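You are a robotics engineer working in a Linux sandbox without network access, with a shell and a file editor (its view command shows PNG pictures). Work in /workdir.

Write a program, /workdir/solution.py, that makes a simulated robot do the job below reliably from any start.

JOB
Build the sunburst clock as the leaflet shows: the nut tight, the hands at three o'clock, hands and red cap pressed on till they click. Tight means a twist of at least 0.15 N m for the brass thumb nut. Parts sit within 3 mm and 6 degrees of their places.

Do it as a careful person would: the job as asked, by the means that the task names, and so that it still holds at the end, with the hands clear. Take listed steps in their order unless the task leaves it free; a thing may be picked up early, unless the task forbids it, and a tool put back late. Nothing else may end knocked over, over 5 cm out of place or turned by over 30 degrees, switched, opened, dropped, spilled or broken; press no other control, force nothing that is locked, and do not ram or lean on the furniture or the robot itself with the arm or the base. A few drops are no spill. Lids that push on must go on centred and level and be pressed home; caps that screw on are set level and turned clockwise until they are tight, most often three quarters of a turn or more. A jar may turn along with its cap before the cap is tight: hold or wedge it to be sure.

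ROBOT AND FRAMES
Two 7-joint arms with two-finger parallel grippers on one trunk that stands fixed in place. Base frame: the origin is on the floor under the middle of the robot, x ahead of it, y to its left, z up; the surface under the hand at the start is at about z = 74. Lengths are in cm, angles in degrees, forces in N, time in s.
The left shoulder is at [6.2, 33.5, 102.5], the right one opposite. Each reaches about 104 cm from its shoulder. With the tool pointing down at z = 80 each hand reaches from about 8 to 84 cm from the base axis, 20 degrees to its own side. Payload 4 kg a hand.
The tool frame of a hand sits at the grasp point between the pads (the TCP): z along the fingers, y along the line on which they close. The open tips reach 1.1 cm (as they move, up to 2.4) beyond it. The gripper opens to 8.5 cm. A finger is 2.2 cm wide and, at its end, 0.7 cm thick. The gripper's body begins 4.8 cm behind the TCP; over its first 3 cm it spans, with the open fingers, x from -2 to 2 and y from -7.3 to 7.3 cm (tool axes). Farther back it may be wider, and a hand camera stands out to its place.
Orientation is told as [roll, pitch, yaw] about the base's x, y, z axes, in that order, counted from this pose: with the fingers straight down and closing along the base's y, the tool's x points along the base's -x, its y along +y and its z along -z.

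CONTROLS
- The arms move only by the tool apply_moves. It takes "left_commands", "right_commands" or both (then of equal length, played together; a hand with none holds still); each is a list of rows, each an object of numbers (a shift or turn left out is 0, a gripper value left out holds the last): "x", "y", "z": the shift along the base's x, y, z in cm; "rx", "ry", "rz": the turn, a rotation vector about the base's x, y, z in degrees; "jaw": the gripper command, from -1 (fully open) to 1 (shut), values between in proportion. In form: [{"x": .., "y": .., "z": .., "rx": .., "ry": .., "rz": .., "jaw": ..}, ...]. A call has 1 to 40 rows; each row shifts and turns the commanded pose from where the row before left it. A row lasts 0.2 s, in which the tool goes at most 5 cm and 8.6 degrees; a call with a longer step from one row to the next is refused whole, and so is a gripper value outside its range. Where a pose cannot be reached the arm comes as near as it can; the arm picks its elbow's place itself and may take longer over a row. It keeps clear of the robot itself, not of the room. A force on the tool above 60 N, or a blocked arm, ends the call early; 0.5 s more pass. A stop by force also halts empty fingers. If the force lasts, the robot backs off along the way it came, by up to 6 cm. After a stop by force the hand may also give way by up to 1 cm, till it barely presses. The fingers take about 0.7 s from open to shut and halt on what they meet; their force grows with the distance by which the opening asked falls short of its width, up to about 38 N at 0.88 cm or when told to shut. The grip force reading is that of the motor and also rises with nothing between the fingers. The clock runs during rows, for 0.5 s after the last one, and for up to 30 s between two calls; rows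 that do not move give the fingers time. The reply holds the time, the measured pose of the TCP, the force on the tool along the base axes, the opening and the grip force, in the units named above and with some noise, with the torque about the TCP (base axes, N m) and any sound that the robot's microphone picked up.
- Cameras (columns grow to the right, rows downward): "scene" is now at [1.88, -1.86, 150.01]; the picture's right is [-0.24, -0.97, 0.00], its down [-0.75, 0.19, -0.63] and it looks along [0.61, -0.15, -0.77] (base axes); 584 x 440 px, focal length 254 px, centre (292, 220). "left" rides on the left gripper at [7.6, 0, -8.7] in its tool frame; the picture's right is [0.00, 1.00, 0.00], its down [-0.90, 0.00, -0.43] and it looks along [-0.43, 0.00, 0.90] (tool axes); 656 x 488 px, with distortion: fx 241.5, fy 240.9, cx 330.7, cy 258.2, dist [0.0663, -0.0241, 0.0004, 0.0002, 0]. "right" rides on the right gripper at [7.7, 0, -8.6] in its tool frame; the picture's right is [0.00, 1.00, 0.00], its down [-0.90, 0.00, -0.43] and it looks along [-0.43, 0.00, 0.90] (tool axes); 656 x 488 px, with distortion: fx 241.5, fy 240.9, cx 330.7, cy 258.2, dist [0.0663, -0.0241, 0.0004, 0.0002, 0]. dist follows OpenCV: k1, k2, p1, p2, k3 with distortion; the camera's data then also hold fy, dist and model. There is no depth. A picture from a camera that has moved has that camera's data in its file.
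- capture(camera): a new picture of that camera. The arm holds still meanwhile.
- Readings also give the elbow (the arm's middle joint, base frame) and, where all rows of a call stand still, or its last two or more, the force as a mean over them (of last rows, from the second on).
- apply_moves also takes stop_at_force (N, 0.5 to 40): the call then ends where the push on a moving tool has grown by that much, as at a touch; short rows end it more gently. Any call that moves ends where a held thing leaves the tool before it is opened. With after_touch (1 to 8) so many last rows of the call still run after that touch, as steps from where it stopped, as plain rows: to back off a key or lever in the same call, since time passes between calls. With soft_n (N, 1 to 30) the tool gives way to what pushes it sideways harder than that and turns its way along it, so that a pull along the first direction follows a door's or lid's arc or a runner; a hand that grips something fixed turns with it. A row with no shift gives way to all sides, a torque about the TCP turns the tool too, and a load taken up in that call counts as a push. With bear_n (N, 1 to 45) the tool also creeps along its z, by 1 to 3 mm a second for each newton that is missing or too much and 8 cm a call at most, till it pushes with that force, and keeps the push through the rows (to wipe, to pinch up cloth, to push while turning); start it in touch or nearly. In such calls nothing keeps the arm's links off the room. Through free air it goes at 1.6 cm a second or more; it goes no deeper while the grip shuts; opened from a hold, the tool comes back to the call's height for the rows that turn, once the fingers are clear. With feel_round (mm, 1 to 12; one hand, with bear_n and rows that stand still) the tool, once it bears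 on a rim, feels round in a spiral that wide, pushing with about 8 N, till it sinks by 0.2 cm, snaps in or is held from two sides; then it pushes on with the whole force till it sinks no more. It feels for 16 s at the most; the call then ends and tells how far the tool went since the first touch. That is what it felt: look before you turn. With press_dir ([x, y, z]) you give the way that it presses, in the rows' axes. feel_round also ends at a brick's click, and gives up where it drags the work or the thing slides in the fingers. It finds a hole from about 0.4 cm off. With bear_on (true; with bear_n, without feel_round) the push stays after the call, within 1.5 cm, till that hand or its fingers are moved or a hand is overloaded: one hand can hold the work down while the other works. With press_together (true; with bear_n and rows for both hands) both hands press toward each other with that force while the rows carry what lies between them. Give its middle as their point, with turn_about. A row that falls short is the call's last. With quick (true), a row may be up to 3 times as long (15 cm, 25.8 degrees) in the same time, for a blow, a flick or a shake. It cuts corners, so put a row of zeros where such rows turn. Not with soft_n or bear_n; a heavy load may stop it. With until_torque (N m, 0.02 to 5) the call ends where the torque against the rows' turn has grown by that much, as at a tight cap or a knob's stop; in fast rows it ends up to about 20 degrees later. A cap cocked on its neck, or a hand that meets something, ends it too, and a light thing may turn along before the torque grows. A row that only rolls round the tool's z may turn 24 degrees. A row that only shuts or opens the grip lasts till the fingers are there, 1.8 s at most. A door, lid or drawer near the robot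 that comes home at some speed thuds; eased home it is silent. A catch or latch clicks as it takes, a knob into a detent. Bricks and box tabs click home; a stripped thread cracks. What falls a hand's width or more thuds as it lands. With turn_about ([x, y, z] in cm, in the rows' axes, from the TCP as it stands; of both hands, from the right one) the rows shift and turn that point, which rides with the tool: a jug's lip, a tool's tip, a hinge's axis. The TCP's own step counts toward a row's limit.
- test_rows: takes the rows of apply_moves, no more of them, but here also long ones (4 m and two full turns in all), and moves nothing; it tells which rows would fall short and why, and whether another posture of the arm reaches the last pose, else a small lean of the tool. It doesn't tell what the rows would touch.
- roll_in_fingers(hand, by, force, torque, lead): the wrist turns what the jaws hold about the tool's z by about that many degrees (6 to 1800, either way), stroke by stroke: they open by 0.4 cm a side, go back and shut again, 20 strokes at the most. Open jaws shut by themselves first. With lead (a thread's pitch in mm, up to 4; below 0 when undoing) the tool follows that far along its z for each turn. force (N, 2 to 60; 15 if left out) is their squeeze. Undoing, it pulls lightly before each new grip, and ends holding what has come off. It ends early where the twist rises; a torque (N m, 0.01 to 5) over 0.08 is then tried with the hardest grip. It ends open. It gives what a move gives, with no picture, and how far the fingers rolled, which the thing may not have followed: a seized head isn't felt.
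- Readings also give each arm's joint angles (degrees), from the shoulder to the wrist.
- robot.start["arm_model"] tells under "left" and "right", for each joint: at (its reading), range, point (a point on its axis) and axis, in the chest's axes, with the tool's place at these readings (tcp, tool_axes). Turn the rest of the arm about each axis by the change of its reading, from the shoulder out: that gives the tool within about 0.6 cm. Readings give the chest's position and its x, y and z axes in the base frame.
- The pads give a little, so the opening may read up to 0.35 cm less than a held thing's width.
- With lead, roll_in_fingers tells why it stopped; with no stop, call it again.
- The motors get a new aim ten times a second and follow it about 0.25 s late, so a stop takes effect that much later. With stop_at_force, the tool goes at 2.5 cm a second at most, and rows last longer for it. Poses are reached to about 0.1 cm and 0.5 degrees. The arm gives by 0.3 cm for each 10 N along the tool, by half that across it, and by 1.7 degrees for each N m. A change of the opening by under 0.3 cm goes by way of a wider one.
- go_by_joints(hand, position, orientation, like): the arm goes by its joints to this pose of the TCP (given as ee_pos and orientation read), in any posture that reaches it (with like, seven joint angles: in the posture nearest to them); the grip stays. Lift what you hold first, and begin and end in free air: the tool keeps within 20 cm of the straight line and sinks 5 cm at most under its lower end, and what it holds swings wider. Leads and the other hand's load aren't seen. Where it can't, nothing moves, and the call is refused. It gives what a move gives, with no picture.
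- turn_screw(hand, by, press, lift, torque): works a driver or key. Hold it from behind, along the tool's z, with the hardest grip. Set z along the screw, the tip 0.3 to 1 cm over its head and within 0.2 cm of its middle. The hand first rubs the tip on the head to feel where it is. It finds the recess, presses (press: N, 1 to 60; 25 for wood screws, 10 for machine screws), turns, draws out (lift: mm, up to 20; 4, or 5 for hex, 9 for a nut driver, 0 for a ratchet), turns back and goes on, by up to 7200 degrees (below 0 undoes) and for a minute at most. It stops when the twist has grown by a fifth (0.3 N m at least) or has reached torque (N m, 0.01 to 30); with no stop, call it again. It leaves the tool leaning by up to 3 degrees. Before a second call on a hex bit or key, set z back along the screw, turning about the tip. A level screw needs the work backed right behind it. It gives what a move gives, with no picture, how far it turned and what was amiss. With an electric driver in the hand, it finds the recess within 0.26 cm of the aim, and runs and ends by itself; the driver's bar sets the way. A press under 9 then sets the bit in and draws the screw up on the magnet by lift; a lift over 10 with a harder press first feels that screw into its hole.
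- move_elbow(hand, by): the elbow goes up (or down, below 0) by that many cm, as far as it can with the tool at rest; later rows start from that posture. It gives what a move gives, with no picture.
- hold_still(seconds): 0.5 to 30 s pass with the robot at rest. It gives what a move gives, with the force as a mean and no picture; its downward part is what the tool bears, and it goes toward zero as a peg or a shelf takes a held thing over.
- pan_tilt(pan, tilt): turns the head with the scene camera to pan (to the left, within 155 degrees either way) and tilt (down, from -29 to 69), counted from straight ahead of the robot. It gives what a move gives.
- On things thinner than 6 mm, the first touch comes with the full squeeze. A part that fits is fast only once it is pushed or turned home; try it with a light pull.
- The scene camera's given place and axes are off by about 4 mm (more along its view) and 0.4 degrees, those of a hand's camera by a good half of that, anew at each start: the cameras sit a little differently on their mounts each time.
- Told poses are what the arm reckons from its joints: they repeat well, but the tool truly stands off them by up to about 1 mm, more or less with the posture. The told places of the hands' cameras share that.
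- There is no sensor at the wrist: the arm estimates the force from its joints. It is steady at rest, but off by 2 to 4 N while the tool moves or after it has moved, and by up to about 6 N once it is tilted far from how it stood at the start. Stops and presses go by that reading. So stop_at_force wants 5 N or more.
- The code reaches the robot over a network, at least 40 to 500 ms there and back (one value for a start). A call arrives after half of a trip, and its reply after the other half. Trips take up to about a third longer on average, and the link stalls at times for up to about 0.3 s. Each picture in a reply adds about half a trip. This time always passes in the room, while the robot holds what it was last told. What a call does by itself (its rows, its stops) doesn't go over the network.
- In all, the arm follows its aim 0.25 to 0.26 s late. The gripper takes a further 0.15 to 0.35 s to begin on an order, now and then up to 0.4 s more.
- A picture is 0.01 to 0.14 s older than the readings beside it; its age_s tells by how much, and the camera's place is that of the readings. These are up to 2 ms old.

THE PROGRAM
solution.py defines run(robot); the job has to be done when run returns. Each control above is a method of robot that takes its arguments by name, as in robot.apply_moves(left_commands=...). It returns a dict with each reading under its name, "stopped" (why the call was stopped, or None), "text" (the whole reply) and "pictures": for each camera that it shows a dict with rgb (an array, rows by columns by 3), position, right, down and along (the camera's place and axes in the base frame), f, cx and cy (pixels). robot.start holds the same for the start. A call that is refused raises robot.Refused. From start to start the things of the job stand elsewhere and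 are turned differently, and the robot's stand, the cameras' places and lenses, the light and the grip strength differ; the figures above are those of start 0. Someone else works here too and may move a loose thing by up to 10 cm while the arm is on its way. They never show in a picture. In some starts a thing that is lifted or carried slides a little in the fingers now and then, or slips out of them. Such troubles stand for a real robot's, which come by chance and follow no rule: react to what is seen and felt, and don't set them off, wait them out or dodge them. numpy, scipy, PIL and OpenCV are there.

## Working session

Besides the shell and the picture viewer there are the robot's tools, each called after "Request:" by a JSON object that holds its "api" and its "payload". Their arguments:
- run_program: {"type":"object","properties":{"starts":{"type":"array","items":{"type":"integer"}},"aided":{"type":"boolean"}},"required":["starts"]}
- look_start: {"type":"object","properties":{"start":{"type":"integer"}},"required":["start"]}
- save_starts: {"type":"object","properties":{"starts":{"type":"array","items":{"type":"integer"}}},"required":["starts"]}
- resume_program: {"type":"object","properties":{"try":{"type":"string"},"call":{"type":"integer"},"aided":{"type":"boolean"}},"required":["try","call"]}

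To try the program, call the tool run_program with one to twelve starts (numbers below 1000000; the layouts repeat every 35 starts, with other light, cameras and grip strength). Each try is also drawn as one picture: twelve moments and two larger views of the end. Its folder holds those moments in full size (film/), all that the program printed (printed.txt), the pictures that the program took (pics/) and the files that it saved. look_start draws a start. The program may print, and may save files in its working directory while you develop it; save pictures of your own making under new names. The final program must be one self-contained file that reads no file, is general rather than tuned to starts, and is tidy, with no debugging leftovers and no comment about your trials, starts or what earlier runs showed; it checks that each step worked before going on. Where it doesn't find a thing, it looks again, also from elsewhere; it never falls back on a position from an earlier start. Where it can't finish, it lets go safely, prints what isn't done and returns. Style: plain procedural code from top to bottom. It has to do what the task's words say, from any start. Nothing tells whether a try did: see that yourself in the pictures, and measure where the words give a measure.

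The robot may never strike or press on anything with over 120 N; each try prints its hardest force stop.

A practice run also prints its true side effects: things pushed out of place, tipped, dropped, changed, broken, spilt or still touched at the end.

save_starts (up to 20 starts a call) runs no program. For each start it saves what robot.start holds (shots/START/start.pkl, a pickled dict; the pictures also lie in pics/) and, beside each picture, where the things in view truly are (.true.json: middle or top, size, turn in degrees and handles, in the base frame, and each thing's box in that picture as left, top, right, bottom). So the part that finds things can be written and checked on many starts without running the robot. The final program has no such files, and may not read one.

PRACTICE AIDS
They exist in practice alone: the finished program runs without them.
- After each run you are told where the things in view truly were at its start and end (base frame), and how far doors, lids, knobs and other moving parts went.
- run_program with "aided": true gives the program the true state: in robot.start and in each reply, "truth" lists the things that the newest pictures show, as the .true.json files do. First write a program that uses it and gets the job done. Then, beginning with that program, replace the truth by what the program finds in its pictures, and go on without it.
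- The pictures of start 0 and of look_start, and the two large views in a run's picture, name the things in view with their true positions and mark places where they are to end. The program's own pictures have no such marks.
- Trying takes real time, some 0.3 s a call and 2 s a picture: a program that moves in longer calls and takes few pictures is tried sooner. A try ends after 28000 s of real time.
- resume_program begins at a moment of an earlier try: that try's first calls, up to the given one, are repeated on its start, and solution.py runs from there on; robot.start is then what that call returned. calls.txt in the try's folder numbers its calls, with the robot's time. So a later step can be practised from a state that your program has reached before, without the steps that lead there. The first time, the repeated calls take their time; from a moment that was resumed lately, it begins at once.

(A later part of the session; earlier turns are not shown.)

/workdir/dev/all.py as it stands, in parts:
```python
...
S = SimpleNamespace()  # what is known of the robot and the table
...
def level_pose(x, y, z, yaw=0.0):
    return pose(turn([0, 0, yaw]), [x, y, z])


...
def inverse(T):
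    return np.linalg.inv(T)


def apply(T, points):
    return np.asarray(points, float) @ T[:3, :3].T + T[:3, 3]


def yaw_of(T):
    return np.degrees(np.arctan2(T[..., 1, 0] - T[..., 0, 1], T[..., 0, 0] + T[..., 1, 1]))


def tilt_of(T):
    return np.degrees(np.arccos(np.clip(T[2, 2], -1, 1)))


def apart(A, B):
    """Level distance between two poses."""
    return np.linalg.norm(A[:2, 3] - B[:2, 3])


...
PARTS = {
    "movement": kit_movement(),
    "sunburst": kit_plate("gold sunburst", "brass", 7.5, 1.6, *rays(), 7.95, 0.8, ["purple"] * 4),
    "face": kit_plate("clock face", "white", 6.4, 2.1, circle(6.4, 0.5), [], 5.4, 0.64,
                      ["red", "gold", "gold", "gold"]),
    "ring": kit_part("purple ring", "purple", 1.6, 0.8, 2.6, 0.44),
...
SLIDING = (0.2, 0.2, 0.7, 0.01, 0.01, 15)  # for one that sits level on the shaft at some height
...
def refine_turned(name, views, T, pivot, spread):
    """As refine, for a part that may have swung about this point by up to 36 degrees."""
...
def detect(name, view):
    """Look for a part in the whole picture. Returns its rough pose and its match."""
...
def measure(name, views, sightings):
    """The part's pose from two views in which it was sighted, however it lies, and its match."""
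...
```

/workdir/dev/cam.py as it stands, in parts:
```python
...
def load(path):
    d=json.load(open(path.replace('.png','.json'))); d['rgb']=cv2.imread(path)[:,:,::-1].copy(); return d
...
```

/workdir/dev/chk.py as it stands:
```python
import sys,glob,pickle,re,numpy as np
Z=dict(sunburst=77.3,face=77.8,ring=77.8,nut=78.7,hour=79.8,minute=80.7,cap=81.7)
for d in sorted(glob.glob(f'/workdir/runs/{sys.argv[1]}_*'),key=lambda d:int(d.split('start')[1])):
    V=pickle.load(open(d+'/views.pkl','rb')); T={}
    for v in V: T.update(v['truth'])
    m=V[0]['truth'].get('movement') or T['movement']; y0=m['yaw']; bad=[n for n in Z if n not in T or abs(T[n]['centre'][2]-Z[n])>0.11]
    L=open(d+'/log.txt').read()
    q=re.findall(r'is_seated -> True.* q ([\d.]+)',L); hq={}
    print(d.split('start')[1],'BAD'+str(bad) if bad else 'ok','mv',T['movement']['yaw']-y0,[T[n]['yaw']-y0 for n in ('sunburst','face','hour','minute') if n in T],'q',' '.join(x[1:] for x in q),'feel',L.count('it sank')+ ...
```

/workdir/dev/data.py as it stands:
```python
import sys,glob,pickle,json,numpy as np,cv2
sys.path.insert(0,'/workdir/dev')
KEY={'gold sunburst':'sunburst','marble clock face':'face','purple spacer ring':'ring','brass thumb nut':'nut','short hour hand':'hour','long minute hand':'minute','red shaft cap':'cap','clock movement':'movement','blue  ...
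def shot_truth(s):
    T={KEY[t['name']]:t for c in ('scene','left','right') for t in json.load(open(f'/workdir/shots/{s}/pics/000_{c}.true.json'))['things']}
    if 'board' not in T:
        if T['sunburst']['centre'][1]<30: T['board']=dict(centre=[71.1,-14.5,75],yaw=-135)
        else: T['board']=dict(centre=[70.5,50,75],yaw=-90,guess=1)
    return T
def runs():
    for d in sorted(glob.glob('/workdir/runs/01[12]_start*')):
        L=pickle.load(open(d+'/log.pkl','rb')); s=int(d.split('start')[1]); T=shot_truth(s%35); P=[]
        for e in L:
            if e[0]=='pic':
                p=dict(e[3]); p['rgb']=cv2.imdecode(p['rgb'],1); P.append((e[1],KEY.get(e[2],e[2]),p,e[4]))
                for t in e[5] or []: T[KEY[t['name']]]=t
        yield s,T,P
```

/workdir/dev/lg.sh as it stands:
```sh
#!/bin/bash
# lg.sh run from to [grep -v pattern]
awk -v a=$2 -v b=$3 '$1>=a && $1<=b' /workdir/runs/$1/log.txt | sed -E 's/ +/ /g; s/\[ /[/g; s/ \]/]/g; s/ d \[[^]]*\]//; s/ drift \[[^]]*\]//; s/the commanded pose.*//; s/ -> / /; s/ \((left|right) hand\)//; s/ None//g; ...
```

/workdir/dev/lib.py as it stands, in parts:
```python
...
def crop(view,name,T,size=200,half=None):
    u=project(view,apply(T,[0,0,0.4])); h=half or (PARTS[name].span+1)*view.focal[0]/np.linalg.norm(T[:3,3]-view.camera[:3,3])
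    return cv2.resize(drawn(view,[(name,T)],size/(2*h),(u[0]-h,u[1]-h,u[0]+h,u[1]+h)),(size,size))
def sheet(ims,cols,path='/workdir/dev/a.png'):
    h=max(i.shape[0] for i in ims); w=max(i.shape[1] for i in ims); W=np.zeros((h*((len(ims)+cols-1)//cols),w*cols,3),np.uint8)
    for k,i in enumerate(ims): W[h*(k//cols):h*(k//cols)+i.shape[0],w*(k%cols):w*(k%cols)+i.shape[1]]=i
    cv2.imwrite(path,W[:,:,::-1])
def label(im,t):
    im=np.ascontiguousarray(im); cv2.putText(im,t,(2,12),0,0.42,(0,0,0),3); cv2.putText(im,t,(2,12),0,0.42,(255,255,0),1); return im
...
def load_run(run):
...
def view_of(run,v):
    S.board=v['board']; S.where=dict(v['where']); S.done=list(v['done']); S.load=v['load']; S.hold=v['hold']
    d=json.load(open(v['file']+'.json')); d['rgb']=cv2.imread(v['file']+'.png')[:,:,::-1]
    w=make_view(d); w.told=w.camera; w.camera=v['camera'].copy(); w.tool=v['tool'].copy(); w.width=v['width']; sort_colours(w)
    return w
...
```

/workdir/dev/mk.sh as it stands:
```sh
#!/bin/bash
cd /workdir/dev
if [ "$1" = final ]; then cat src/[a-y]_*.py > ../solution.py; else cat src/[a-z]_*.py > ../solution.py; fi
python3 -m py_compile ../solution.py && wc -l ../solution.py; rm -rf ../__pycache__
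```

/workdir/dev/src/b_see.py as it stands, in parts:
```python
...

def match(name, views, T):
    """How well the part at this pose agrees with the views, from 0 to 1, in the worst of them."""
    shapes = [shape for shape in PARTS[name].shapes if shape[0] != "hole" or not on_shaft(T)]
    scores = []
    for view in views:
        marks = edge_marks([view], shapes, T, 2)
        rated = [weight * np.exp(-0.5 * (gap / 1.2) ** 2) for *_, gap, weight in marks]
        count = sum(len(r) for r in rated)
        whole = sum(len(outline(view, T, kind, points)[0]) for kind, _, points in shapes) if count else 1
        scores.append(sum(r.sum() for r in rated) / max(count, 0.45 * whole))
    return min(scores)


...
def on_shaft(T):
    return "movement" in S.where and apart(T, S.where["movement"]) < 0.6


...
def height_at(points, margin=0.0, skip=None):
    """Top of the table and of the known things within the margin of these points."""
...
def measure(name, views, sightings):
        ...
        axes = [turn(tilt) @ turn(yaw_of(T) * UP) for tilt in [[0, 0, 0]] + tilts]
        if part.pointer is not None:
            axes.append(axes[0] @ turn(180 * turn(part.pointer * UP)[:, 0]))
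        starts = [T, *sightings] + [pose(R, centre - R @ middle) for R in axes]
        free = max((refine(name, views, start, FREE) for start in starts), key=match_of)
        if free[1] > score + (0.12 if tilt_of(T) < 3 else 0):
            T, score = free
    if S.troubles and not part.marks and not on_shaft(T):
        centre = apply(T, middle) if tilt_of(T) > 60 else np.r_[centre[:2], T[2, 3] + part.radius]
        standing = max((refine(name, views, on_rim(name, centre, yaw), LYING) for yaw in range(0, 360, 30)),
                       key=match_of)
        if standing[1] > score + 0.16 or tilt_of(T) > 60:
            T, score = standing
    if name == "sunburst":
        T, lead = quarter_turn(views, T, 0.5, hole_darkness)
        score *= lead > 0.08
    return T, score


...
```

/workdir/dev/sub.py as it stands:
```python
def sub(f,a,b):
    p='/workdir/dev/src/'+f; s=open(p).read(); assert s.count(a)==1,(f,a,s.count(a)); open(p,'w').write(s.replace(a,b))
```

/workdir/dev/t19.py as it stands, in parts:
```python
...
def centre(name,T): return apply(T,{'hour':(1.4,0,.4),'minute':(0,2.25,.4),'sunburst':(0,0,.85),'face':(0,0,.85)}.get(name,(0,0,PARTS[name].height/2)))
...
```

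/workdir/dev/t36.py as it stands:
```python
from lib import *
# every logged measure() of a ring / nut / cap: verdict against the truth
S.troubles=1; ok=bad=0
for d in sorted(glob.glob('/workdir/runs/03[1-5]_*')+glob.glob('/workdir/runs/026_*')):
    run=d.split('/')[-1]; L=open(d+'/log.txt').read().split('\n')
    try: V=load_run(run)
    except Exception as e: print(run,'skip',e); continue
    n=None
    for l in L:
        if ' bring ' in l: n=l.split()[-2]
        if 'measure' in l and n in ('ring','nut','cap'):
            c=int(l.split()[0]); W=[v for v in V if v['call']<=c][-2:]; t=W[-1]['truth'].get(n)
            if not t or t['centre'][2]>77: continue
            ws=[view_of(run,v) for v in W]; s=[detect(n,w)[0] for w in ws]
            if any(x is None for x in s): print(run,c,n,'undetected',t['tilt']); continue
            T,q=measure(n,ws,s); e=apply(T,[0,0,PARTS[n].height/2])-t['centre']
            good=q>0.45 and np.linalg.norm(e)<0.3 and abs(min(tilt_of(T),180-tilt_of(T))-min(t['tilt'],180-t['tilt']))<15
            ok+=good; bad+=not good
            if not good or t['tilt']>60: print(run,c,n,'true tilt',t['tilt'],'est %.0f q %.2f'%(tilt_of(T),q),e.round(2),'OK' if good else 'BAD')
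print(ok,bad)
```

```bash
cd /workdir/dev; export OMP_NUM_THREADS=1; cat > t37.py <<'E'
from lib import *
run='035_start145'; V=pickle.load(open(f'/workdir/runs/{run}/views.pkl','rb'))
files=sorted([f[:-5] for f in glob.glob(f'/workdir/runs/{run}/pics/*.json') if not f.endswith('.true.json')],key=lambda f:int(f.split('/')[-1].split('_')[0]))
files=[f for f in files if 'scene' not in f]
pos=np.array([json.load(open(f+'.json'))['position'] for f in files]); k=0
for v in V:
    while np.linalg.norm(pos[k]-v['camera'][:3,3])>1.2 or not files[k].endswith(v['hand']): k+=1
    v['file']=files[k]; k+=1
S.troubles=1; ims=[]
for c,n in ((46,'ring'),(52,'ring'),(58,'ring'),(72,'ring'),(272,'cap'),(508,'cap'),(546,'cap'),(289,'cap'),(525,'cap'),(89,'ring'),(95,'nut')):
    W=[v for v in V if v['call']<=c][-2:]; t=W[-1]['truth'][n]; ws=[view_of(run,v) for v in W]; d=[detect(n,w) for w in ws]
    T,q=measure(n,ws,[x[0] for x in d]); print(c,n,t['tilt'],'det',[round(float(x[1]),2) for x in d],'est %.0f q %.2f'%(tilt_of(T),q),(apply(T,[0,0,PARTS[n].height/2])-t['centre']).round(2))
    if t['tilt']>60: ims+=[label(crop(w,n,T,160),f'{c} {n}') for w in ws]
sheet(ims,8)
E
python3 t37.py
```

```text
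46 ring 90 det [0.53, 0.56] est 90 q 0.45 [0.03 0.06 0.04]
52 ring 90 det [0.56, 0.55] est 90 q 0.26 [0.03 0.08 0.06]
58 ring 90 det [0.61, 0.24] est 90 q 0.53 [0.03 0.04 0.03]
72 ring 90 det [0.54, 0.55] est 90 q 0.46 [ 0.02  0.08 -0.05]
272 cap 90 det [0.68, 0.57] est 90 q 0.80 [ 0.05 -0.02 -0.05]
508 cap 90 det [0.97, 0.73] est 90 q 0.89 [ 0.08 -0.   -0.05]
546 cap 90 det [0.57, 0.67] est 0 q 0.56 [ 0.13 -0.03 -0.2 ]
289 cap 0 det [0.72, 0.75] est 0 q 0.70 [ 0.04  0.02 -0.  ]
525 cap 0 det [0.68, 0.74] est 0 q 0.67 [ 0.01 -0.02 -0.  ]
89 ring 0 det [0.85, 0.85] est 0 q 0.83 [-0.05  0.06  0.  ]
95 nut 0 det [0.67, 0.62] est 0 q 0.62 [0.   0.05 0.05]
```

View /workdir/dev/a.png

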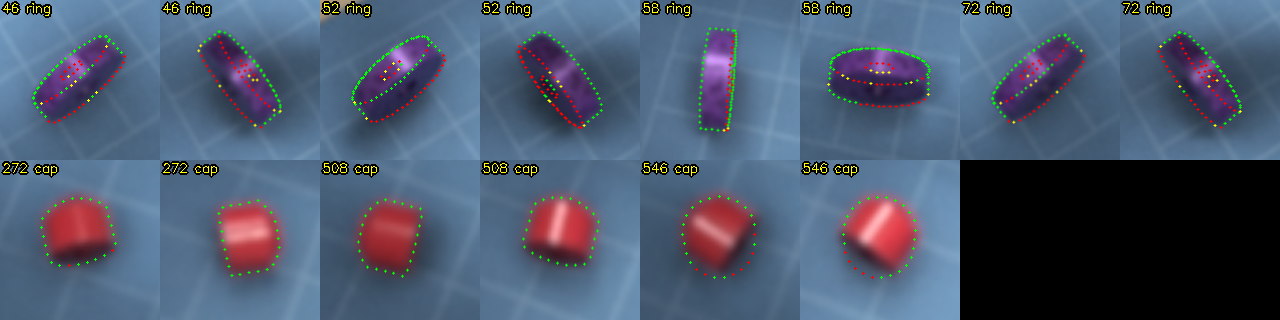

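```bash
cd /workdir/dev; export OMP_NUM_THREADS=1; python3 - <<'E'
from sub import sub
sub('b_see.py','''def match(name, views, T):
    """How well the part at this pose agrees with the views, from 0 to 1, in the worst of them."""
    shapes = [shape for shape in PARTS[name].shapes if shape[0] != "hole" or not on_shaft(T)]
''','''def match(name, views, T):
    """How well the part at this pose agrees with the views, from 0 to 1, in the worst of them."""
    hidden = ("flat", "hole") if 60 < tilt_of(T) < 120 else ("hole",) * bool(on_shaft(T))
    shapes = [shape for shape in PARTS[name].shapes if shape[0] not in hidden]
''')
sub('b_see.py','''        if standing[1] > score + 0.16 or tilt_of(T) > 60:''','''        if standing[1] > score + 0.16 * (score > 0.6) or tilt_of(T) > 60:''')
E
python3 t37.py; sed -i 's/np.linalg.norm(e)<0.3/abs(e[2])<0.25/' t36.py; python3 t36.py
```

```text
46 ring 90 det [0.66, 0.72] est 90 q 0.51 [0.03 0.07 0.  ]
52 ring 90 det [0.65, 0.69] est 90 q 0.48 [ 0.02  0.06 -0.03]
58 ring 90 det [0.86, 0.24] est 90 q 0.60 [0.03 0.04 0.03]
72 ring 90 det [0.66, 0.71] est 90 q 0.51 [ 0.02  0.08 -0.05]
272 cap 90 det [0.68, 0.57] est 90 q 0.80 [ 0.05 -0.02 -0.05]
508 cap 90 det [0.97, 0.73] est 90 q 0.89 [ 0.08 -0.   -0.05]
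546 cap 90 det [0.57, 0.67] est 90 q 0.66 [ 0.15 -0.02 -0.05]
289 cap 0 det [0.72, 0.75] est 0 q 0.70 [ 0.04  0.02 -0.  ]
525 cap 0 det [0.68, 0.74] est 0 q 0.67 [ 0.01 -0.02 -0.  ]
89 ring 0 det [0.85, 0.85] est 0 q 0.83 [-0.05  0.06  0.  ]
95 nut 0 det [0.67, 0.62] est 0 q 0.62 [0.   0.05 0.05]
031_start30 204 ring true tilt 180 est 0 q 0.88 [ 0.17  0.   -0.  ] OK
031_start30 252 nut true tilt 180 est 0 q 0.62 [ 0.16 -0.01  0.05] OK
031_start33 405 cap true tilt 90 est 90 q 0.94 [ 0.01 -0.   -0.05] OK
031_start34 430 cap true tilt 90 est 90 q 0.66 [ 0.01 -0.01 -0.19] OK
031_start34 450 cap true tilt 90 est 90 q 0.69 [ 0.16 -0.05  0.33] BAD
031_start34 488 cap true tilt 90 est 90 q 0.67 [ 0.07  0.02 -0.03] OK
031_start34 517 cap true tilt 90 est 90 q 0.68 [ 0.06  0.03 -0.06] OK
032_start70 skip (81, 4)
033_start145 skip (87, 33)
034_start145 skip (86, 2)
035_start145 skip (158, 136)
75 1
```

```bash
cd /workdir/dev; export OMP_NUM_THREADS=1; python3 - <<'E'
from sub import sub
sub('b_see.py','''        centre = apply(T, middle) if tilt_of(T) > 60 else np.r_[centre[:2], T[2, 3] + part.radius]
''','''        centre[2] = height_at(centre, skip=name) + part.radius
''')
E
python3 t37.py | head -7; python3 t36.py | grep -v skip; cd ..; dev/mk.sh
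```

```text
46 ring 90 det [0.66, 0.72] est 90 q 0.51 [ 0.03  0.07 -0.  ]
52 ring 90 det [0.65, 0.69] est 90 q 0.48 [ 0.03  0.07 -0.  ]
58 ring 90 det [0.86, 0.24] est 90 q 0.60 [0.03 0.04 0.  ]
72 ring 90 det [0.66, 0.71] est 90 q 0.51 [ 0.03  0.07 -0.  ]
272 cap 90 det [0.68, 0.57] est 90 q 0.80 [ 0.05 -0.02 -0.05]
508 cap 90 det [0.97, 0.73] est 90 q 0.89 [ 0.08 -0.   -0.05]
546 cap 90 det [0.57, 0.67] est 90 q 0.66 [ 0.15 -0.02 -0.05]
031_start30 204 ring true tilt 180 est 0 q 0.88 [ 0.17  0.   -0.  ] OK
031_start30 252 nut true tilt 180 est 0 q 0.62 [ 0.16 -0.01  0.05] OK
031_start33 405 cap true tilt 90 est 90 q 0.94 [ 0.02 -0.   -0.05] OK
031_start34 430 cap true tilt 90 est 90 q 0.70 [ 0.05  0.02 -0.05] OK
031_start34 450 cap true tilt 90 est 90 q 0.68 [ 0.07  0.03 -0.05] OK
031_start34 488 cap true tilt 90 est 90 q 0.66 [ 0.07  0.03 -0.05] OK
031_start34 517 cap true tilt 90 est 90 q 0.68 [ 0.07  0.03 -0.05] OK
76 0
1430 ../solution.py
```

Request:
{"api": "run_program", "payload": {"starts": [1007,1008,1009,1010,1011,1012,1013,1014,1015,1016,1017,1018], "aided": true}}

```text
start 1007: the program ran to its end; ended at 712 s after 241 calls; force stops 0; side effects: none; picture: runs/037_start1007/film.png
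truly, at the start (base frame, cm): gold sunburst middle [94.5, 7.9, 75.7], turned -42.0 degrees; marble clock face middle [57.6, -32.4, 75.7], turned -125.0 degrees; purple spacer ring middle [55.1, -47.9, 75.2], turned 54.0 degrees; brass thumb nut middle [49.6, -43.4, 75.2], turned 12.0 degrees; short hour hand middle [49.2, -15.9, 75.2], turned 48.0 degrees; long minute hand middle [47.8, -26.1, 75.2], turned 121.0 degrees; red shaft cap middle [39.4, -33.2, 75.4], turned -45.0 degrees; blue project board middle [71.1, -14.5, 75.0], turned -135.0 degrees; clock movement middle [72.5, -15.9, 78.3], turned -135.0 degrees
truly, at the end (base frame, cm): gold sunburst middle [72.5, -15.9, 77.3], turned -137.0 degrees; marble clock face middle [72.5, -15.9, 77.8], turned -137.0 degrees; purple spacer ring middle [72.5, -16.0, 77.8], turned 54.0 degrees; brass thumb nut middle [72.5, -16.0, 78.7], turned -3.0 degrees; short hour hand middle [71.5, -16.9, 79.8], turned -137.0 degrees; long minute hand middle [74.0, -17.6, 80.7], turned -137.0 degrees; red shaft cap middle [72.5, -16.0, 81.7], turned -46.0 degrees; clock movement middle [72.5, -16.0, 78.3], turned -135.0 degrees; blue project board middle [71.1, -14.5, 75.0], turned -135.0 degrees; clock leaflet middle [94.5, -33.5, 87.3], turned -138.0 degrees
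done ['sunburst', 'face', 'ring', 'nut', 'hour', 'minute', 'cap'] t 712 cpu 28 calls 241

start 1008: the program ran to its end; ended at 772 s after 291 calls; force stops 0; side effects: none; picture: runs/037_start1008/film.png
truly, at the start (base frame, cm): gold sunburst middle [74.8, 67.8, 75.7], turned -99.0 degrees; marble clock face middle [77.2, 31.4, 75.7], turned 8.0 degrees; purple spacer ring middle [65.6, 37.2, 75.2], turned 72.0 degrees; brass thumb nut middle [67.9, 12.0, 75.2], turned -125.0 degrees; short hour hand middle [65.5, 26.8, 75.2], turned 142.0 degrees; long minute hand middle [54.5, 19.8, 75.2], turned 179.0 degrees; red shaft cap middle [61.1, 4.0, 75.4], turned 24.0 degrees; blue project board middle [70.5, 45.0, 75.0], turned -90.0 degrees; clock movement middle [72.5, 45.0, 78.3], turned -90.0 degrees
truly, at the end (base frame, cm): gold sunburst middle [72.5, 45.1, 77.3], turned -94.0 degrees; marble clock face middle [72.5, 45.1, 77.8], turned -94.0 degrees; purple spacer ring middle [72.6, 45.0, 77.8], turned 73.0 degrees; brass thumb nut middle [72.5, 45.0, 78.7], turned -145.0 degrees; short hour hand middle [72.5, 43.6, 79.8], turned -92.0 degrees; long minute hand middle [74.8, 44.9, 80.7], turned -93.0 degrees; red shaft cap middle [72.5, 45.0, 81.7], turned 21.0 degrees; blue project board middle [70.5, 45.0, 75.0], turned -90.0 degrees; clock leaflet middle [101.3, 51.9, 87.3], turned -88.0 degrees
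done ['sunburst', 'face', 'ring', 'nut', 'hour', 'minute', 'cap'] t 772 cpu 37 calls 291
157 325 MOVED nut [67.9, 12.0, 75.2] call 154 -> [72.9, 10.6, 75.2] 0
157 325 TROUBLE the thumb nut is no longer where it was

start 1009: the program ran to its end; ended at 751 s after 303 calls; force stops 0; side effects: none; picture: runs/037_start1009/film.png
truly, at the start (base frame, cm): gold sunburst middle [85.5, 0.1, 75.7], turned -144.0 degrees; marble clock face middle [65.5, -28.3, 75.7], turned 133.0 degrees; purple spacer ring middle [36.5, -42.5, 74.4], turned -172.0 degrees; brass thumb nut middle [48.6, -37.4, 75.2], turned -90.0 degrees; short hour hand middle [59.0, -13.6, 75.2], turned -125.0 degrees; long minute hand middle [47.8, -27.8, 75.2], turned -91.0 degrees; red shaft cap middle [39.0, -25.2, 75.4], turned 149.0 degrees; blue project board middle [71.1, -14.5, 75.0], turned -135.0 degrees
truly, at the end (base frame, cm): gold sunburst middle [72.5, -16.0, 77.3], turned -139.0 degrees; marble clock face middle [72.5, -15.9, 77.8], turned -139.0 degrees; purple spacer ring middle [72.5, -16.0, 77.8], turned 113.0 degrees; brass thumb nut middle [72.5, -16.0, 78.7], turned -101.0 degrees; short hour hand middle [71.4, -16.9, 79.8], turned -138.0 degrees; long minute hand middle [74.0, -17.6, 80.7], turned -137.0 degrees; red shaft cap middle [72.5, -16.0, 81.7], turned 146.0 degrees; clock movement middle [72.5, -16.0, 78.3], turned -135.0 degrees; blue project board middle [71.1, -14.5, 75.0], turned -135.0 degrees; clock leaflet middle [87.9, -42.7, 87.3], turned -133.0 degrees
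done ['sunburst', 'face', 'ring', 'nut', 'hour', 'minute', 'cap'] t 751 cpu 37 calls 303
117 237 MOVED face [59.7, -31.5, 75.7] call 114 -> [59.7, -38.2, 75.7] 0
117 237 TROUBLE the clock face is no longer where it was

start 1010: the program ran to its end; ended at 778 s after 269 calls; force stops 0; side effects: none; picture: runs/037_start1010/film.png
truly, at the start (base frame, cm): gold sunburst middle [66.0, 56.4, 75.7], turned 4.0 degrees; marble clock face middle [70.5, 14.5, 75.7], turned 79.0 degrees; purple spacer ring middle [73.6, -2.5, 75.0], turned -46.0 degrees; brass thumb nut middle [55.6, -0.8, 75.2], turned -125.0 degrees; short hour hand middle [50.8, 23.3, 75.2], turned 5.0 degrees; long minute hand middle [54.4, 14.5, 75.2], turned -149.0 degrees; red shaft cap middle [50.9, 2.5, 75.4], turned 19.0 degrees; clock movement middle [62.5, 40.0, 78.3], turned -90.0 degrees; blue project board middle [60.5, 40.0, 75.0], turned -90.0 degrees; clock leaflet middle [91.4, 50.4, 87.3], turned -87.0 degrees
truly, at the end (base frame, cm): gold sunburst middle [62.5, 40.1, 77.3], turned -91.0 degrees; marble clock face middle [62.5, 40.0, 77.8], turned -92.0 degrees; purple spacer ring middle [62.5, 40.0, 77.8], turned -50.0 degrees; brass thumb nut middle [62.5, 40.0, 78.7], turned -136.0 degrees; short hour hand middle [62.5, 38.6, 79.8], turned -91.0 degrees; long minute hand middle [64.8, 40.0, 80.7], turned -90.0 degrees; red shaft cap middle [62.5, 40.0, 81.7], turned 18.0 degrees; blue project board middle [60.5, 40.0, 75.0], turned -90.0 degrees; clock leaflet middle [91.4, 50.4, 87.3], turned -87.0 degrees
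done ['sunburst', 'face', 'ring', 'nut', 'hour', 'minute', 'cap'] t 778 cpu 36 calls 269

start 1011: the program ran to its end; ended at 814 s after 299 calls; force stops 0; side effects: none; picture: runs/037_start1011/film.png
truly, at the start (base frame, cm): gold sunburst middle [66.9, 70.1, 75.7], turned 57.0 degrees; marble clock face middle [71.5, 36.2, 75.7], turned 13.0 degrees; purple spacer ring middle [75.7, 21.2, 75.2], turned 127.0 degrees; brass thumb nut middle [64.0, 22.9, 75.2], turned -141.0 degrees; short hour hand middle [50.2, 37.3, 75.2], turned -111.0 degrees; long minute hand middle [51.0, 26.6, 75.2], turned 149.0 degrees; red shaft cap middle [53.6, 9.9, 75.4], turned -145.0 degrees; blue project board middle [65.5, 50.0, 75.0], turned -90.0 degrees; clock movement middle [67.5, 50.0, 78.3], turned -90.0 degrees
truly, at the end (base frame, cm): gold sunburst middle [67.5, 50.0, 77.3], turned -92.0 degrees; marble clock face middle [67.5, 50.0, 77.8], turned -92.0 degrees; purple spacer ring middle [67.5, 50.0, 77.8], turned 124.0 degrees; brass thumb nut middle [67.5, 50.0, 78.7], turned -144.0 degrees; short hour hand middle [67.5, 48.6, 79.8], turned -91.0 degrees; long minute hand middle [69.8, 50.0, 80.7], turned -91.0 degrees; red shaft cap middle [67.5, 50.0, 81.7], turned -141.0 degrees; blue project board middle [65.5, 50.0, 75.0], turned -90.0 degrees; clock leaflet middle [96.1, 52.1, 87.3], turned -85.0 degrees
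done ['sunburst', 'face', 'ring', 'nut', 'hour', 'minute', 'cap'] t 814 cpu 37 calls 299
149 325 MOVED nut [65.3, 32.6, 75.2] call 146 -> [58.2, 34.4, 75.2] 0
149 325 TROUBLE the thumb nut is no longer where it was

start 1012: the program ran to its end; ended at 705 s after 269 calls; force stops 0; side effects: none; picture: runs/037_start1012/film.png
truly, at the start (base frame, cm): gold sunburst middle [62.3, 71.6, 75.7], turned 137.0 degrees; marble clock face middle [72.4, 38.2, 75.7], turned -167.0 degrees; purple spacer ring middle [81.6, 24.8, 75.2], turned 85.0 degrees; brass thumb nut middle [63.1, 15.8, 75.2], turned 44.0 degrees; short hour hand middle [49.8, 38.2, 75.2], turned -54.0 degrees; long minute hand middle [57.1, 28.1, 75.2], turned -179.0 degrees; red shaft cap middle [52.6, 16.8, 75.4], turned -65.0 degrees; blue project board middle [65.5, 50.0, 75.0], turned -90.0 degrees; clock movement middle [67.5, 50.0, 78.3], turned -90.0 degrees
truly, at the end (base frame, cm): gold sunburst middle [67.5, 50.0, 77.3], turned -93.0 degrees; marble clock face middle [67.5, 50.0, 77.8], turned -93.0 degrees; purple spacer ring middle [67.5, 50.0, 77.8], turned 81.0 degrees; brass thumb nut middle [67.5, 50.0, 78.7], turned 32.0 degrees; short hour hand middle [67.5, 48.6, 79.8], turned -92.0 degrees; long minute hand middle [69.7, 50.0, 80.7], turned -91.0 degrees; red shaft cap middle [67.5, 50.0, 81.7], turned -67.0 degrees; blue project board middle [65.5, 50.0, 75.0], turned -90.0 degrees; clock leaflet middle [97.0, 55.5, 87.3], turned -89.0 degrees
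done ['sunburst', 'face', 'ring', 'nut', 'hour', 'minute', 'cap'] t 705 cpu 33 calls 269

start 1013: the program ran to its end; ended at 810 s after 267 calls; force stops 0; side effects: none; picture: runs/037_start1013/film.png
truly, at the start (base frame, cm): gold sunburst middle [60.4, 69.1, 75.7], turned 18.0 degrees; marble clock face middle [68.8, 26.5, 75.7], turned 108.0 degrees; purple spacer ring middle [64.7, -4.5, 74.4], turned -105.0 degrees; brass thumb nut middle [71.4, 8.2, 75.2], turned 173.0 degrees; short hour hand middle [54.2, 26.2, 75.2], turned -27.0 degrees; long minute hand middle [46.3, 10.9, 75.2], turned 45.0 degrees; red shaft cap middle [56.6, 3.6, 75.4], turned 138.0 degrees; clock movement middle [62.5, 40.0, 78.3], turned -90.0 degrees; blue project board middle [60.5, 40.0, 75.0], turned -90.0 degrees
truly, at the end (base frame, cm): gold sunburst middle [62.5, 40.0, 77.3], turned -91.0 degrees; marble clock face middle [62.5, 40.0, 77.8], turned -91.0 degrees; purple spacer ring middle [62.5, 40.0, 77.8], turned -138.0 degrees; brass thumb nut middle [62.5, 40.0, 78.7], turned 156.0 degrees; short hour hand middle [62.5, 38.6, 79.8], turned -90.0 degrees; long minute hand middle [64.8, 40.0, 80.7], turned -90.0 degrees; red shaft cap middle [62.5, 40.0, 81.7], turned 138.0 degrees; blue project board middle [60.5, 40.0, 75.0], turned -90.0 degrees; clock leaflet middle [92.7, 37.8, 87.3], turned -98.0 degrees
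done ['sunburst', 'face', 'ring', 'nut', 'hour', 'minute', 'cap'] t 810 cpu 35 calls 267

start 1014: the program ran to its end; ended at 650 s after 229 calls; force stops 0; side effects: none; picture: runs/037_start1014/film.png
truly, at the start (base frame, cm): gold sunburst middle [82.0, 2.6, 75.7], turned -58.0 degrees; marble clock face middle [60.8, -34.7, 75.7], turned -120.0 degrees; purple spacer ring middle [58.8, -49.9, 75.2], turned 86.0 degrees; brass thumb nut middle [44.2, -35.7, 75.2], turned -155.0 degrees; short hour hand middle [53.5, -21.5, 75.2], turned -135.0 degrees; long minute hand middle [49.4, -19.2, 75.2], turned -28.0 degrees; red shaft cap middle [48.3, -26.0, 75.4], turned 53.0 degrees
truly, at the end (base frame, cm): gold sunburst middle [72.5, -15.9, 77.3], turned -137.0 degrees; marble clock face middle [72.5, -15.8, 77.8], turned -137.0 degrees; purple spacer ring middle [72.5, -15.9, 77.8], turned 85.0 degrees; brass thumb nut middle [72.5, -15.9, 78.7], turned -166.0 degrees; short hour hand middle [71.5, -16.9, 79.8], turned -136.0 degrees; long minute hand middle [74.1, -17.6, 80.7], turned -136.0 degrees; red shaft cap middle [72.5, -16.0, 81.7], turned 58.0 degrees; blue project board middle [71.1, -14.5, 75.0], turned -135.0 degrees; clock leaflet middle [95.2, -35.8, 87.3], turned -124.0 degrees
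done ['sunburst', 'face', 'ring', 'nut', 'hour', 'minute', 'cap'] t 650 cpu 28 calls 229

start 1015: the program ran to its end; ended at 653 s after 240 calls; force stops 0; side effects: none; picture: runs/037_start1015/film.png
truly, at the start (base frame, cm): gold sunburst middle [95.5, 4.6, 75.7], turned -52.0 degrees; marble clock face middle [62.1, -37.1, 75.7], turned 148.0 degrees; purple spacer ring middle [45.7, -18.7, 75.2], turned -41.0 degrees; brass thumb nut middle [44.1, -36.9, 75.2], turned 71.0 degrees; short hour hand middle [54.6, -16.7, 75.2], turned -58.0 degrees; long minute hand middle [47.5, -27.1, 75.2], turned -135.0 degrees; red shaft cap middle [39.1, -23.3, 75.4], turned -47.0 degrees; blue project board middle [71.1, -14.5, 75.0], turned -135.0 degrees; clock movement middle [72.5, -15.9, 78.3], turned -135.0 degrees
truly, at the end (base frame, cm): gold sunburst middle [72.4, -16.0, 77.3], turned -136.0 degrees; marble clock face middle [72.5, -16.0, 77.8], turned -136.0 degrees; purple spacer ring middle [72.4, -16.0, 77.8], turned -43.0 degrees; brass thumb nut middle [72.5, -16.0, 78.7], turned 54.0 degrees; short hour hand middle [71.5, -16.9, 79.8], turned -136.0 degrees; long minute hand middle [74.0, -17.6, 80.7], turned -136.0 degrees; red shaft cap middle [72.5, -16.0, 81.7], turned -48.0 degrees; clock movement middle [72.5, -16.0, 78.3], turned -135.0 degrees; blue project board middle [71.1, -14.5, 75.0], turned -135.0 degrees; clock leaflet middle [87.8, -41.2, 87.3], turned -138.0 degrees
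done ['sunburst', 'face', 'ring', 'nut', 'hour', 'minute', 'cap'] t 653 cpu 30 calls 240

start 1016: the program ran to its end; ended at 803 s after 275 calls; force stops 0; side effects: none; picture: runs/037_start1016/film.png
truly, at the start (base frame, cm): gold sunburst middle [67.8, 73.0, 75.7], turned 69.0 degrees; marble clock face middle [71.5, 35.8, 75.7], turned -88.0 degrees; purple spacer ring middle [50.2, 10.8, 75.2], turned -103.0 degrees; brass thumb nut middle [62.7, 10.7, 75.2], turned 51.0 degrees; short hour hand middle [53.9, 30.9, 75.2], turned -161.0 degrees; long minute hand middle [59.5, 21.5, 75.2], turned 122.0 degrees; red shaft cap middle [58.3, 7.2, 74.9], turned -17.0 degrees; blue project board middle [65.5, 50.0, 75.0], turned -90.0 degrees; clock movement middle [67.5, 50.0, 78.3], turned -90.0 degrees
truly, at the end (base frame, cm): gold sunburst middle [67.5, 50.1, 77.3], turned -95.0 degrees; marble clock face middle [67.5, 50.1, 77.8], turned -95.0 degrees; purple spacer ring middle [67.6, 50.0, 77.8], turned -129.0 degrees; brass thumb nut middle [67.5, 50.0, 78.7], turned 36.0 degrees; short hour hand middle [67.4, 48.6, 79.8], turned -93.0 degrees; long minute hand middle [69.8, 49.9, 80.7], turned -93.0 degrees; red shaft cap middle [67.5, 50.0, 81.7], turned -21.0 degrees; blue project board middle [65.5, 50.0, 75.0], turned -90.0 degrees; clock leaflet middle [97.0, 42.3, 87.3], turned -84.0 degrees
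done ['sunburst', 'face', 'ring', 'nut', 'hour', 'minute', 'cap'] t 803 cpu 34 calls 275

start 1017: the program ran to its end; ended at 820 s after 339 calls; force stops 0; side effects: none; picture: runs/037_start1017/film.png
truly, at the start (base frame, cm): gold sunburst middle [95.0, 10.4, 75.7], turned 4.0 degrees; marble clock face middle [68.1, -27.9, 75.7], turned -139.0 degrees; purple spacer ring middle [62.6, -16.1, 75.2], turned 119.0 degrees; brass thumb nut middle [44.3, -46.1, 75.2], turned 112.0 degrees; short hour hand middle [53.9, -18.4, 75.2], turned -64.0 degrees; long minute hand middle [44.7, -19.4, 75.2], turned -26.0 degrees; red shaft cap middle [35.3, -28.9, 75.4], turned -57.0 degrees; blue project board middle [71.1, -14.5, 75.0], turned -135.0 degrees; clock movement middle [72.5, -15.9, 78.3], turned -135.0 degrees
truly, at the end (base frame, cm): gold sunburst middle [72.5, -15.9, 77.3], turned -137.0 degrees; marble clock face middle [72.5, -15.9, 77.8], turned -137.0 degrees; purple spacer ring middle [72.5, -15.9, 77.8], turned 117.0 degrees; brass thumb nut middle [72.5, -16.0, 78.7], turned 105.0 degrees; short hour hand middle [71.5, -16.9, 79.8], turned -137.0 degrees; long minute hand middle [74.0, -17.6, 80.7], turned -136.0 degrees; red shaft cap middle [72.5, -16.0, 81.7], turned -59.0 degrees; clock movement middle [72.5, -16.0, 78.3], turned -135.0 degrees; blue project board middle [71.1, -14.5, 75.0], turned -135.0 degrees; clock leaflet middle [99.6, -29.8, 87.3], turned -128.0 degrees
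done ['sunburst', 'face', 'ring', 'nut', 'hour', 'minute', 'cap'] t 820 cpu 45 calls 339

start 1018: the program ran to its end; ended at 673 s after 267 calls; force stops 0; side effects: none; picture: runs/037_start1018/film.png
truly, at the start (base frame, cm): gold sunburst middle [62.8, 61.2, 75.7], turned 9.0 degrees; marble clock face middle [65.8, 20.7, 75.7], turned 29.0 degrees; purple spacer ring middle [75.7, 6.8, 75.2], turned 37.0 degrees; brass thumb nut middle [64.4, 8.3, 75.2], turned 151.0 degrees; short hour hand middle [45.9, 21.5, 75.2], turned 98.0 degrees; long minute hand middle [48.8, 14.7, 75.2], turned -4.0 degrees; red shaft cap middle [57.9, 2.7, 75.4], turned -172.0 degrees; clock movement middle [62.5, 40.0, 78.3], turned -90.0 degrees; blue project board middle [60.5, 40.0, 75.0], turned -90.0 degrees
truly, at the end (base frame, cm): gold sunburst middle [62.5, 40.0, 77.3], turned -93.0 degrees; marble clock face middle [62.5, 40.0, 77.8], turned -93.0 degrees; purple spacer ring middle [62.5, 40.0, 77.8], turned 34.0 degrees; brass thumb nut middle [62.5, 40.0, 78.7], turned 137.0 degrees; short hour hand middle [62.5, 38.6, 79.8], turned -91.0 degrees; long minute hand middle [64.8, 39.9, 80.7], turned -91.0 degrees; red shaft cap middle [62.5, 40.0, 81.7], turned -175.0 degrees; blue project board middle [60.5, 40.0, 75.0], turned -90.0 degrees; clock leaflet middle [93.4, 43.4, 87.3], turned -92.0 degrees
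done ['sunburst', 'face', 'ring', 'nut', 'hour', 'minute', 'cap'] t 673 cpu 33 calls 267
232 604 MOVED cap [57.9, 2.7, 75.4] call 229 -> [67.5, 4.5, 75.4] 0
232 604 TROUBLE the red cap is no longer where it was
```

```bash
cd /workdir/dev; export OMP_NUM_THREADS=1; python3 chk.py 037 | cut -c1-130; cat > t38.py <<'E'
from lib import *
from multiprocessing import Pool
def one(d):
    run=d.split('/')[-1]; V=load_run(run); L=open(d+'/log.txt').read().split('\n')
    c=[int(l.split()[0]) for l in L if l.strip().endswith('tighten')][-1]
    y0=[v['truth']['movement']['yaw'] for v in V if 'movement' in v['truth']][0]
    def face(ws):
        vs=[view_of(run,v) for v in ws]; m=V[0]['where']['movement']; seat=S.where['movement']@level_pose(0,0,2.1)
        T,q=refine_turned('face',vs,seat,seat[:3,3],SLIDING); return yaw_of(inverse(m)@T)
    before=[v for v in V if v['call']<c and 'face' in v['done'] and not v['load'] and apart(v['tool'],v['where']['movement'])<8][-2:]
    after=[v for v in V if v['call']>c][:2]
    roll=[l for l in L if '~ roll' in l][-1]; tw=[l for l in L if 'torque grew' in l and '~ apply' in l][-1]
    import re
    return '%s before %.1f after %.1f | true %s -> %s sun %s | %s | %s'%(run[9:],face(before),face(after),before[-1]['truth']['face']['yaw']-y0,after[-1]['truth']['face']['yaw']-y0,after[-1]['truth']['sunburst']['yaw']-y0,re.search(r'M \[[^\]]*\]',roll).group(0),re.search(r'row \d+',tw).group(0)+' '+re.search(r'M \[[^\]]*\]',tw).group(0))
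with Pool(2) as p: print('\n'.join(p.map(one,sorted(glob.glob('/workdir/runs/03[67]_*')))))
E
python3 t38.py; ./lg.sh 037_start1016 160 205 | grep -A8 tighten
```

```text
1007 ok mv 0.0 [-2.0, -2.0, -2.0, -2.0] q .78 .82 .80 .61 .75 .72 .92 .77 .81 .40 .51 feel 0 tw ['4']
1008 ok mv 0.0 [-4.0, -4.0, -2.0, -3.0] q .78 .73 .75 .46 .71 .69 .89 .76 .73 .43 .50 feel 0 tw ['8']
1009 ok mv 0.0 [-4.0, -4.0, -3.0, -2.0] q .78 .77 .78 .62 .63 .72 .88 .77 .76 .37 .48 feel 0 tw ['4']
1010 ok mv 0.0 [-1.0, -2.0, -1.0, 0.0] q .78 .84 .81 .40 .71 .68 .91 .79 .85 .46 .50 feel 0 tw ['4']
1011 ok mv 0.0 [-2.0, -2.0, -1.0, -1.0] q .77 .78 .83 .44 .70 .73 .93 .76 .79 .46 .49 feel 0 tw ['15']
1012 ok mv 0.0 [-3.0, -3.0, -2.0, -1.0] q .77 .70 .78 .58 .64 .65 .86 .77 .71 .34 .46 feel 0 tw ['6']
1013 ok mv 0.0 [-1.0, -1.0, 0.0, 0.0] q .77 .76 .76 .56 .71 .67 .90 .76 .73 .36 .47 feel 0 tw ['9']
1014 ok mv 0.0 [-2.0, -2.0, -1.0, -1.0] q .77 .80 .79 .53 .71 .73 .90 .78 .78 .38 .50 feel 0 tw ['8']
1015 ok mv 0.0 [-1.0, -1.0, -1.0, -1.0] q .78 .81 .83 .56 .74 .71 .90 .78 .80 .46 .51 feel 0 tw ['21']
1016 ok mv 0.0 [-5.0, -5.0, -3.0, -3.0] q .78 .80 .81 .42 .73 .70 .91 .79 .84 .46 .51 feel 0 tw ['15']
1017 ok mv 0.0 [-2.0, -2.0, -2.0, -1.0] q .78 .83 .82 .51 .71 .74 .90 .78 .80 .43 .52 feel 0 tw ['6']
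1018 ok mv 0.0 [-3.0, -3.0, -1.0, -1.0] q .77 .78 .80 .51 .71 .67 .91 .77 .75 .37 .45 feel 0 tw ['3']
215 before 0.1 after -3.9 | true 0.0 -> -4.0 sun -4.0 | M [0.01, -0.03, -0.18] | row 14 M [0.07, 0.08, -0.02]
216 before 0.1 after -2.8 | true 0.0 -> -3.0 sun -2.0 | M [-0.18, -0.29, -0.13] | row 10 M [-0.26, 0.0, -0.27]
217 before 0.6 after -1.8 | true 1.0 -> -2.0 sun -2.0 | M [0.06, 0.01, 0.14] | row 13 M [0.15, -0.31, 0.2]
218 before 0.0 after -2.3 | true 0.0 -> -2.0 sun -2.0 | M [0.17, 0.02, 0.05] | row 5 M [0.15, -0.43, 0.12]
219 before 2.5 after -2.2 | true 3.0 -> -2.0 sun -2.0 | M [0.33, -0.05, -0.05] | row 10 M [0.3, -0.06, -0.03]
220 before 0.3 after -0.5 | true 0.0 -> 0.0 sun -4.0 | M [-0.22, 0.4, 0.06] | row 3 M [0.03, 0.1, 0.03]
221 before 0.0 after -1.6 | true 0.0 -> -2.0 sun -2.0 | M [0.05, 0.0, 0.01] | row 9 M [0.25, 0.18, 0.05]
222 before 1.7 after -1.8 | true 2.0 -> -2.0 sun -2.0 | M [-0.05, 0.16, -0.32] | row 17 M [0.19, 0.09, 0.17]
223 before -3.5 after -3.8 | true -3.0 -> -4.0 sun -4.0 | M [-0.29, 0.05, 0.16] | row 4 M [-0.3, -0.13, 0.12]
224 before 0.0 after -2.0 | true 0.0 -> -2.0 sun -3.0 | M [0.15, 0.02, 0.03] | row 9 M [-0.33, 0.19, 0.12]
225 before -0.0 after -1.0 | true 0.0 -> -1.0 sun -1.0 | M [-0.03, 0.06, -0.12] | row 3 M [0.04, 0.02, 0.03]
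226 before 0.5 after -3.8 | true 0.0 -> -4.0 sun -4.0 | M [-0.01, -0.12, -0.03] | row 8 M [-0.27, -0.08, -0.05]
1007 before -0.5 after -2.2 | true 0.0 -> -2.0 sun -2.0 | M [0.05, -0.1, -0.16] | row 4 M [0.17, -0.08, 0.0]
1008 before -3.3 after -4.4 | true -3.0 -> -4.0 sun -4.0 | M [0.24, 0.15, -0.16] | row 8 M [0.21, -0.2, 0.02]
1009 before -0.8 after -3.9 | true -1.0 -> -4.0 sun -4.0 | M [-0.34, 0.05, 0.0] | row 4 M [-0.07, 0.08, -0.01]
1010 before 0.2 after -1.9 | true 0.0 -> -2.0 sun -2.0 | M [0.11, -0.11, 0.09] | row 4 M [-0.1, 0.05, 0.09]
1011 before 0.3 after -2.5 | true 0.0 -> -3.0 sun -2.0 | M [0.36, -0.1, 0.16] | row 15 M [0.21, -0.37, 0.26]
1012 before -0.0 after -2.8 | true 0.0 -> -3.0 sun -3.0 | M [-0.38, 0.02, 0.01] | row 6 M [0.36, 0.15, 0.15]
1013 before -0.1 after -1.7 | true 0.0 -> -2.0 sun -2.0 | M [-0.01, 0.25, -0.26] | row 9 M [-0.05, 0.12, 0.05]
1014 before -0.2 after -2.8 | true 0.0 -> -3.0 sun -3.0 | M [0.09, 0.18, 0.05] | row 8 M [-0.06, 0.16, 0.05]
1015 before -0.2 after -2.2 | true 0.0 -> -2.0 sun -1.0 | M [-0.27, 0.08, -0.28] | row 21 M [-0.07, 0.16, -0.09]
1016 before 0.4 after -4.5 | true 0.0 -> -5.0 sun -5.0 | M [-0.17, 0.36, 0.14] | row 15 M [-0.22, 0.21, 0.18]
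1017 before 0.2 after -2.2 | true 0.0 -> -2.0 sun -3.0 | M [0.06, 0.22, 0.0] | row 6 M [-0.06, 0.26, 0.04]
1018 before 0.0 after -2.7 | true 0.0 -> -3.0 sun -3.0 | M [0.63, 0.18, -0.05] | row 3 M [0.31, 0.22, -0.02]
```

```bash
cd /workdir/dev; cat > t39.py <<'E'
import sys,glob,pickle,re,numpy as np
for d in sorted(sum([glob.glob(f'/workdir/runs/{a}_*') for a in sys.argv[1:]],[])):
    V=pickle.load(open(d+'/views.pkl','rb')); L=open(d+'/log.txt').read().split('\n')
    c=[int(l.split()[0]) for l in L if l.strip().endswith('tighten')][-1]
    b=[v for v in V if v['call']<c and v['load']=='nut'][-1]['truth']['nut']['yaw']; a=[v for v in V if v['call']>c][0]['truth']['nut']['yaw']
    print(d.split('start')[1],int((a-b+180)%360-180),end='; ')
E
python3 t39.py 036 037; echo; ./lg.sh 037_start1017 0 400 | grep -B7 -A7 ' tighten' | cut -c1-190; grep -c slipped ../runs/03[67]_*/log.txt | grep -v ':0'
```

```text
215 -17; 216 -15; 217 -18; 218 -14; 219 -19; 220 -12; 221 -17; 222 -22; 223 -14; 224 -17; 225 -13; 226 -14; 1007 -15; 1008 -16; 1009 -11; 1010 -12; 1011 -14; 1012 -12; 1013 -17; 1014 -12; 1015 -18; 1016 -15; 1017 -13; 1018 -14; 
195 391 plan right lean 0 roll 238 seat
200 402 take_hold w 2.37 q 0.72
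201 402 check_load [48.32 -42.84 75.24] y-134.0 t0.0 | true [47.9, -42.3, 75.2] 117.0 0 err [0.42 -0.54 0.04] q 0.78 h [-0. 0.02 2.55]
203 409 check_load [72.51 -16.1 82.72] y-134.0 t0.0 | true [72.5, -16.0, 82.7] 117.0 0 err [0.01 -0.1 0.02] q 0.79 h [0.01 0.03 2.54]
205 410 check_load [72.43 -15.97 82.72] y-134.0 t0.0 | true [72.5, -15.8, 82.7] 117.0 0 err [-0.07 -0.17 0.02] q 0.81 h [0.02 0.03 2.53]
207 411 ~ apply row 18: force [72.44, -15.94, 81.53] F [1.1, -1.4, 0.6] M [0.22, 0.32, 0.08] w 2.31
207 416 lower gap 1.22 z 78.97
207 416 tighten
210 418 ~ roll_ 720.0 [72.43, -16.0, 80.84] F [0.3, -0.4, -0.9] M [0.15, 0.14, 0.04] w 3.57
212 472 ~ roll_ 720.0 [72.52, -15.93, 80.77] F [-0.1, -0.4, -0.5] M [0.22, 0.0, 0.01] w 3.6
214 528 ~ roll_ 720.0 [72.46, -15.96, 80.89] F [0.5, -0.1, -0.5] M [0.09, 0.09, -0.05] w 3.57
216 583 ~ roll_ the twist at the wrist rose to the torque asked for 2.0 [72.44, -15.98, 80.99] F [0.8, -0.4, 0.1] M [0.06, 0.22, 0.0] w 3.6
219 597 ~ apply row 6: the torque grew by the amount asked [72.44, -15.96, 81.01] F [1.4, 1.0, -0.8] M [-0.06, 0.26, 0.04] w 2.37
227 613 is_seated True [72.43 -16.09 78.73] y-134.0 t0.0 | true [72.5, -15.9, 78.7] 104.0 0 err [-0.07 -0.19 0.03] q 0.51
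233 623 bring hour True
../runs/036_start219/log.txt:2
../runs/036_start226/log.txt:2
../runs/037_start1011/log.txt:2
../runs/037_start1017/log.txt:2
```

```bash
cd /workdir; dev/mk.sh final; awk 'length>115{print FILENAME": "FNR": "length}' solution.py; python3 -m pyflakes solution.py 2>&1 | head; python3 - <<'E'
import ast,re
s=open('/workdir/solution.py').read(); t=ast.parse(s)
names=[n.name for n in t.body if isinstance(n,(ast.FunctionDef,ast.ClassDef))]+[x.id for n in t.body if isinstance(n,ast.Assign) for tt in n.targets for x in ast.walk(tt) if isinstance(x,ast.Name)]
print('unused:',[n for n in names if len(re.findall(r'\b%s\b'%n,s))<2])
print('once:',[n for n in names if len(re.findall(r'\b%s\b'%n,s))==2])
print('dups',[n for n in set(names) if names.count(n)>1])
print([l for l in s.split('\n') if re.search(r'print|open\(|truth|pickle|start \d|trial|debug',l)])
print(sorted(set(re.findall(r'S\.(\w+)',s))))
for k in ('wood','white','gold','black','blue'): print(k,s.count('"%s"'%k))
print('no doc:',[n.name for n in t.body if isinstance(n,ast.FunctionDef) and not ast.get_docstring(n) and n.end_lineno-n.lineno>5])
E
sed -n '/on_board = ndimage.minimum_filter1d/,/^def outline/p' solution.py
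```

```text
1346 ../solution.py
solution.py: 817: 116
python3.13: No module named pyflakes
unused: ['run']
once: ['kit_movement', 'sort_colours', 'hole_darkness', 'pin_shine', 'resting_place', 'tumbled', 'board_in', 'find_board', 'find_movement', 'inspect', 'grasps', 'plan_righting', 'plan', 'take_hold', 'draw_clear', 'set_down', 'thread_on', 'press_home', 'tighten', 'follow_face', 'recover', 'BOARD_HUE', 'GRID', 'PITCH', 'THREAD', 'UPPER_ARM', 'WRIST_TO_TOOL', 'WRIST_DISCS']
dups []
['The grid printed on the project board serves to locate the hand cameras exactly.', '        print(f"Not done: {\', \'.join(PARTS[name].title for name in ORDER if name not in S.done)}; {trouble}.")']
['aim', 'bias', 'board', 'done', 'drift', 'failed', 'hand', 'heard', 'hold', 'lens', 'load', 'main', 'mount', 'reply', 'robot', 'troubles', 'where']
wood 1
white 2
gold 4
black 3
blue 2
no doc: ['kit_plate', 'kit_movement', 'make_view', 'project', 'find_board', 'run']
    on_board = ndimage.minimum_filter1d(sample(view.tones["blue"], patch).mean(2), 11) > 0.6
    crest = ridge == ndimage.maximum_filter1d(ridge, 3)
    score = ridge * (on_board & crest & (np.abs(offsets) <= reach / 10))
    i, fraction = peak_of(ridge, score)
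    return [(view, points, normals, (offsets[i] + 0.04 * fraction) * zoom, 1.0 * (score.max(1) > 0.012))]


def locate_camera(view, spread):
    """Correct the camera's pose by the grid. Returns how many pieces of line agree with it."""
    seen = fit_pose(lambda T, reach: grid_marks(view, T, reach), S.board, view.camera[:3, 3],
                    [spread] * 3 + [1.5 * spread] * 3, (7, 4, 2) if spread > 0.3 else (5, 2))
    view.camera = S.board @ inverse(seen) @ view.camera
    return sum(weight[np.abs(gap) < 0.8].sum() for *_, gap, weight in grid_marks(view, S.board, 2))


def outline(view, T, kind, points):
```

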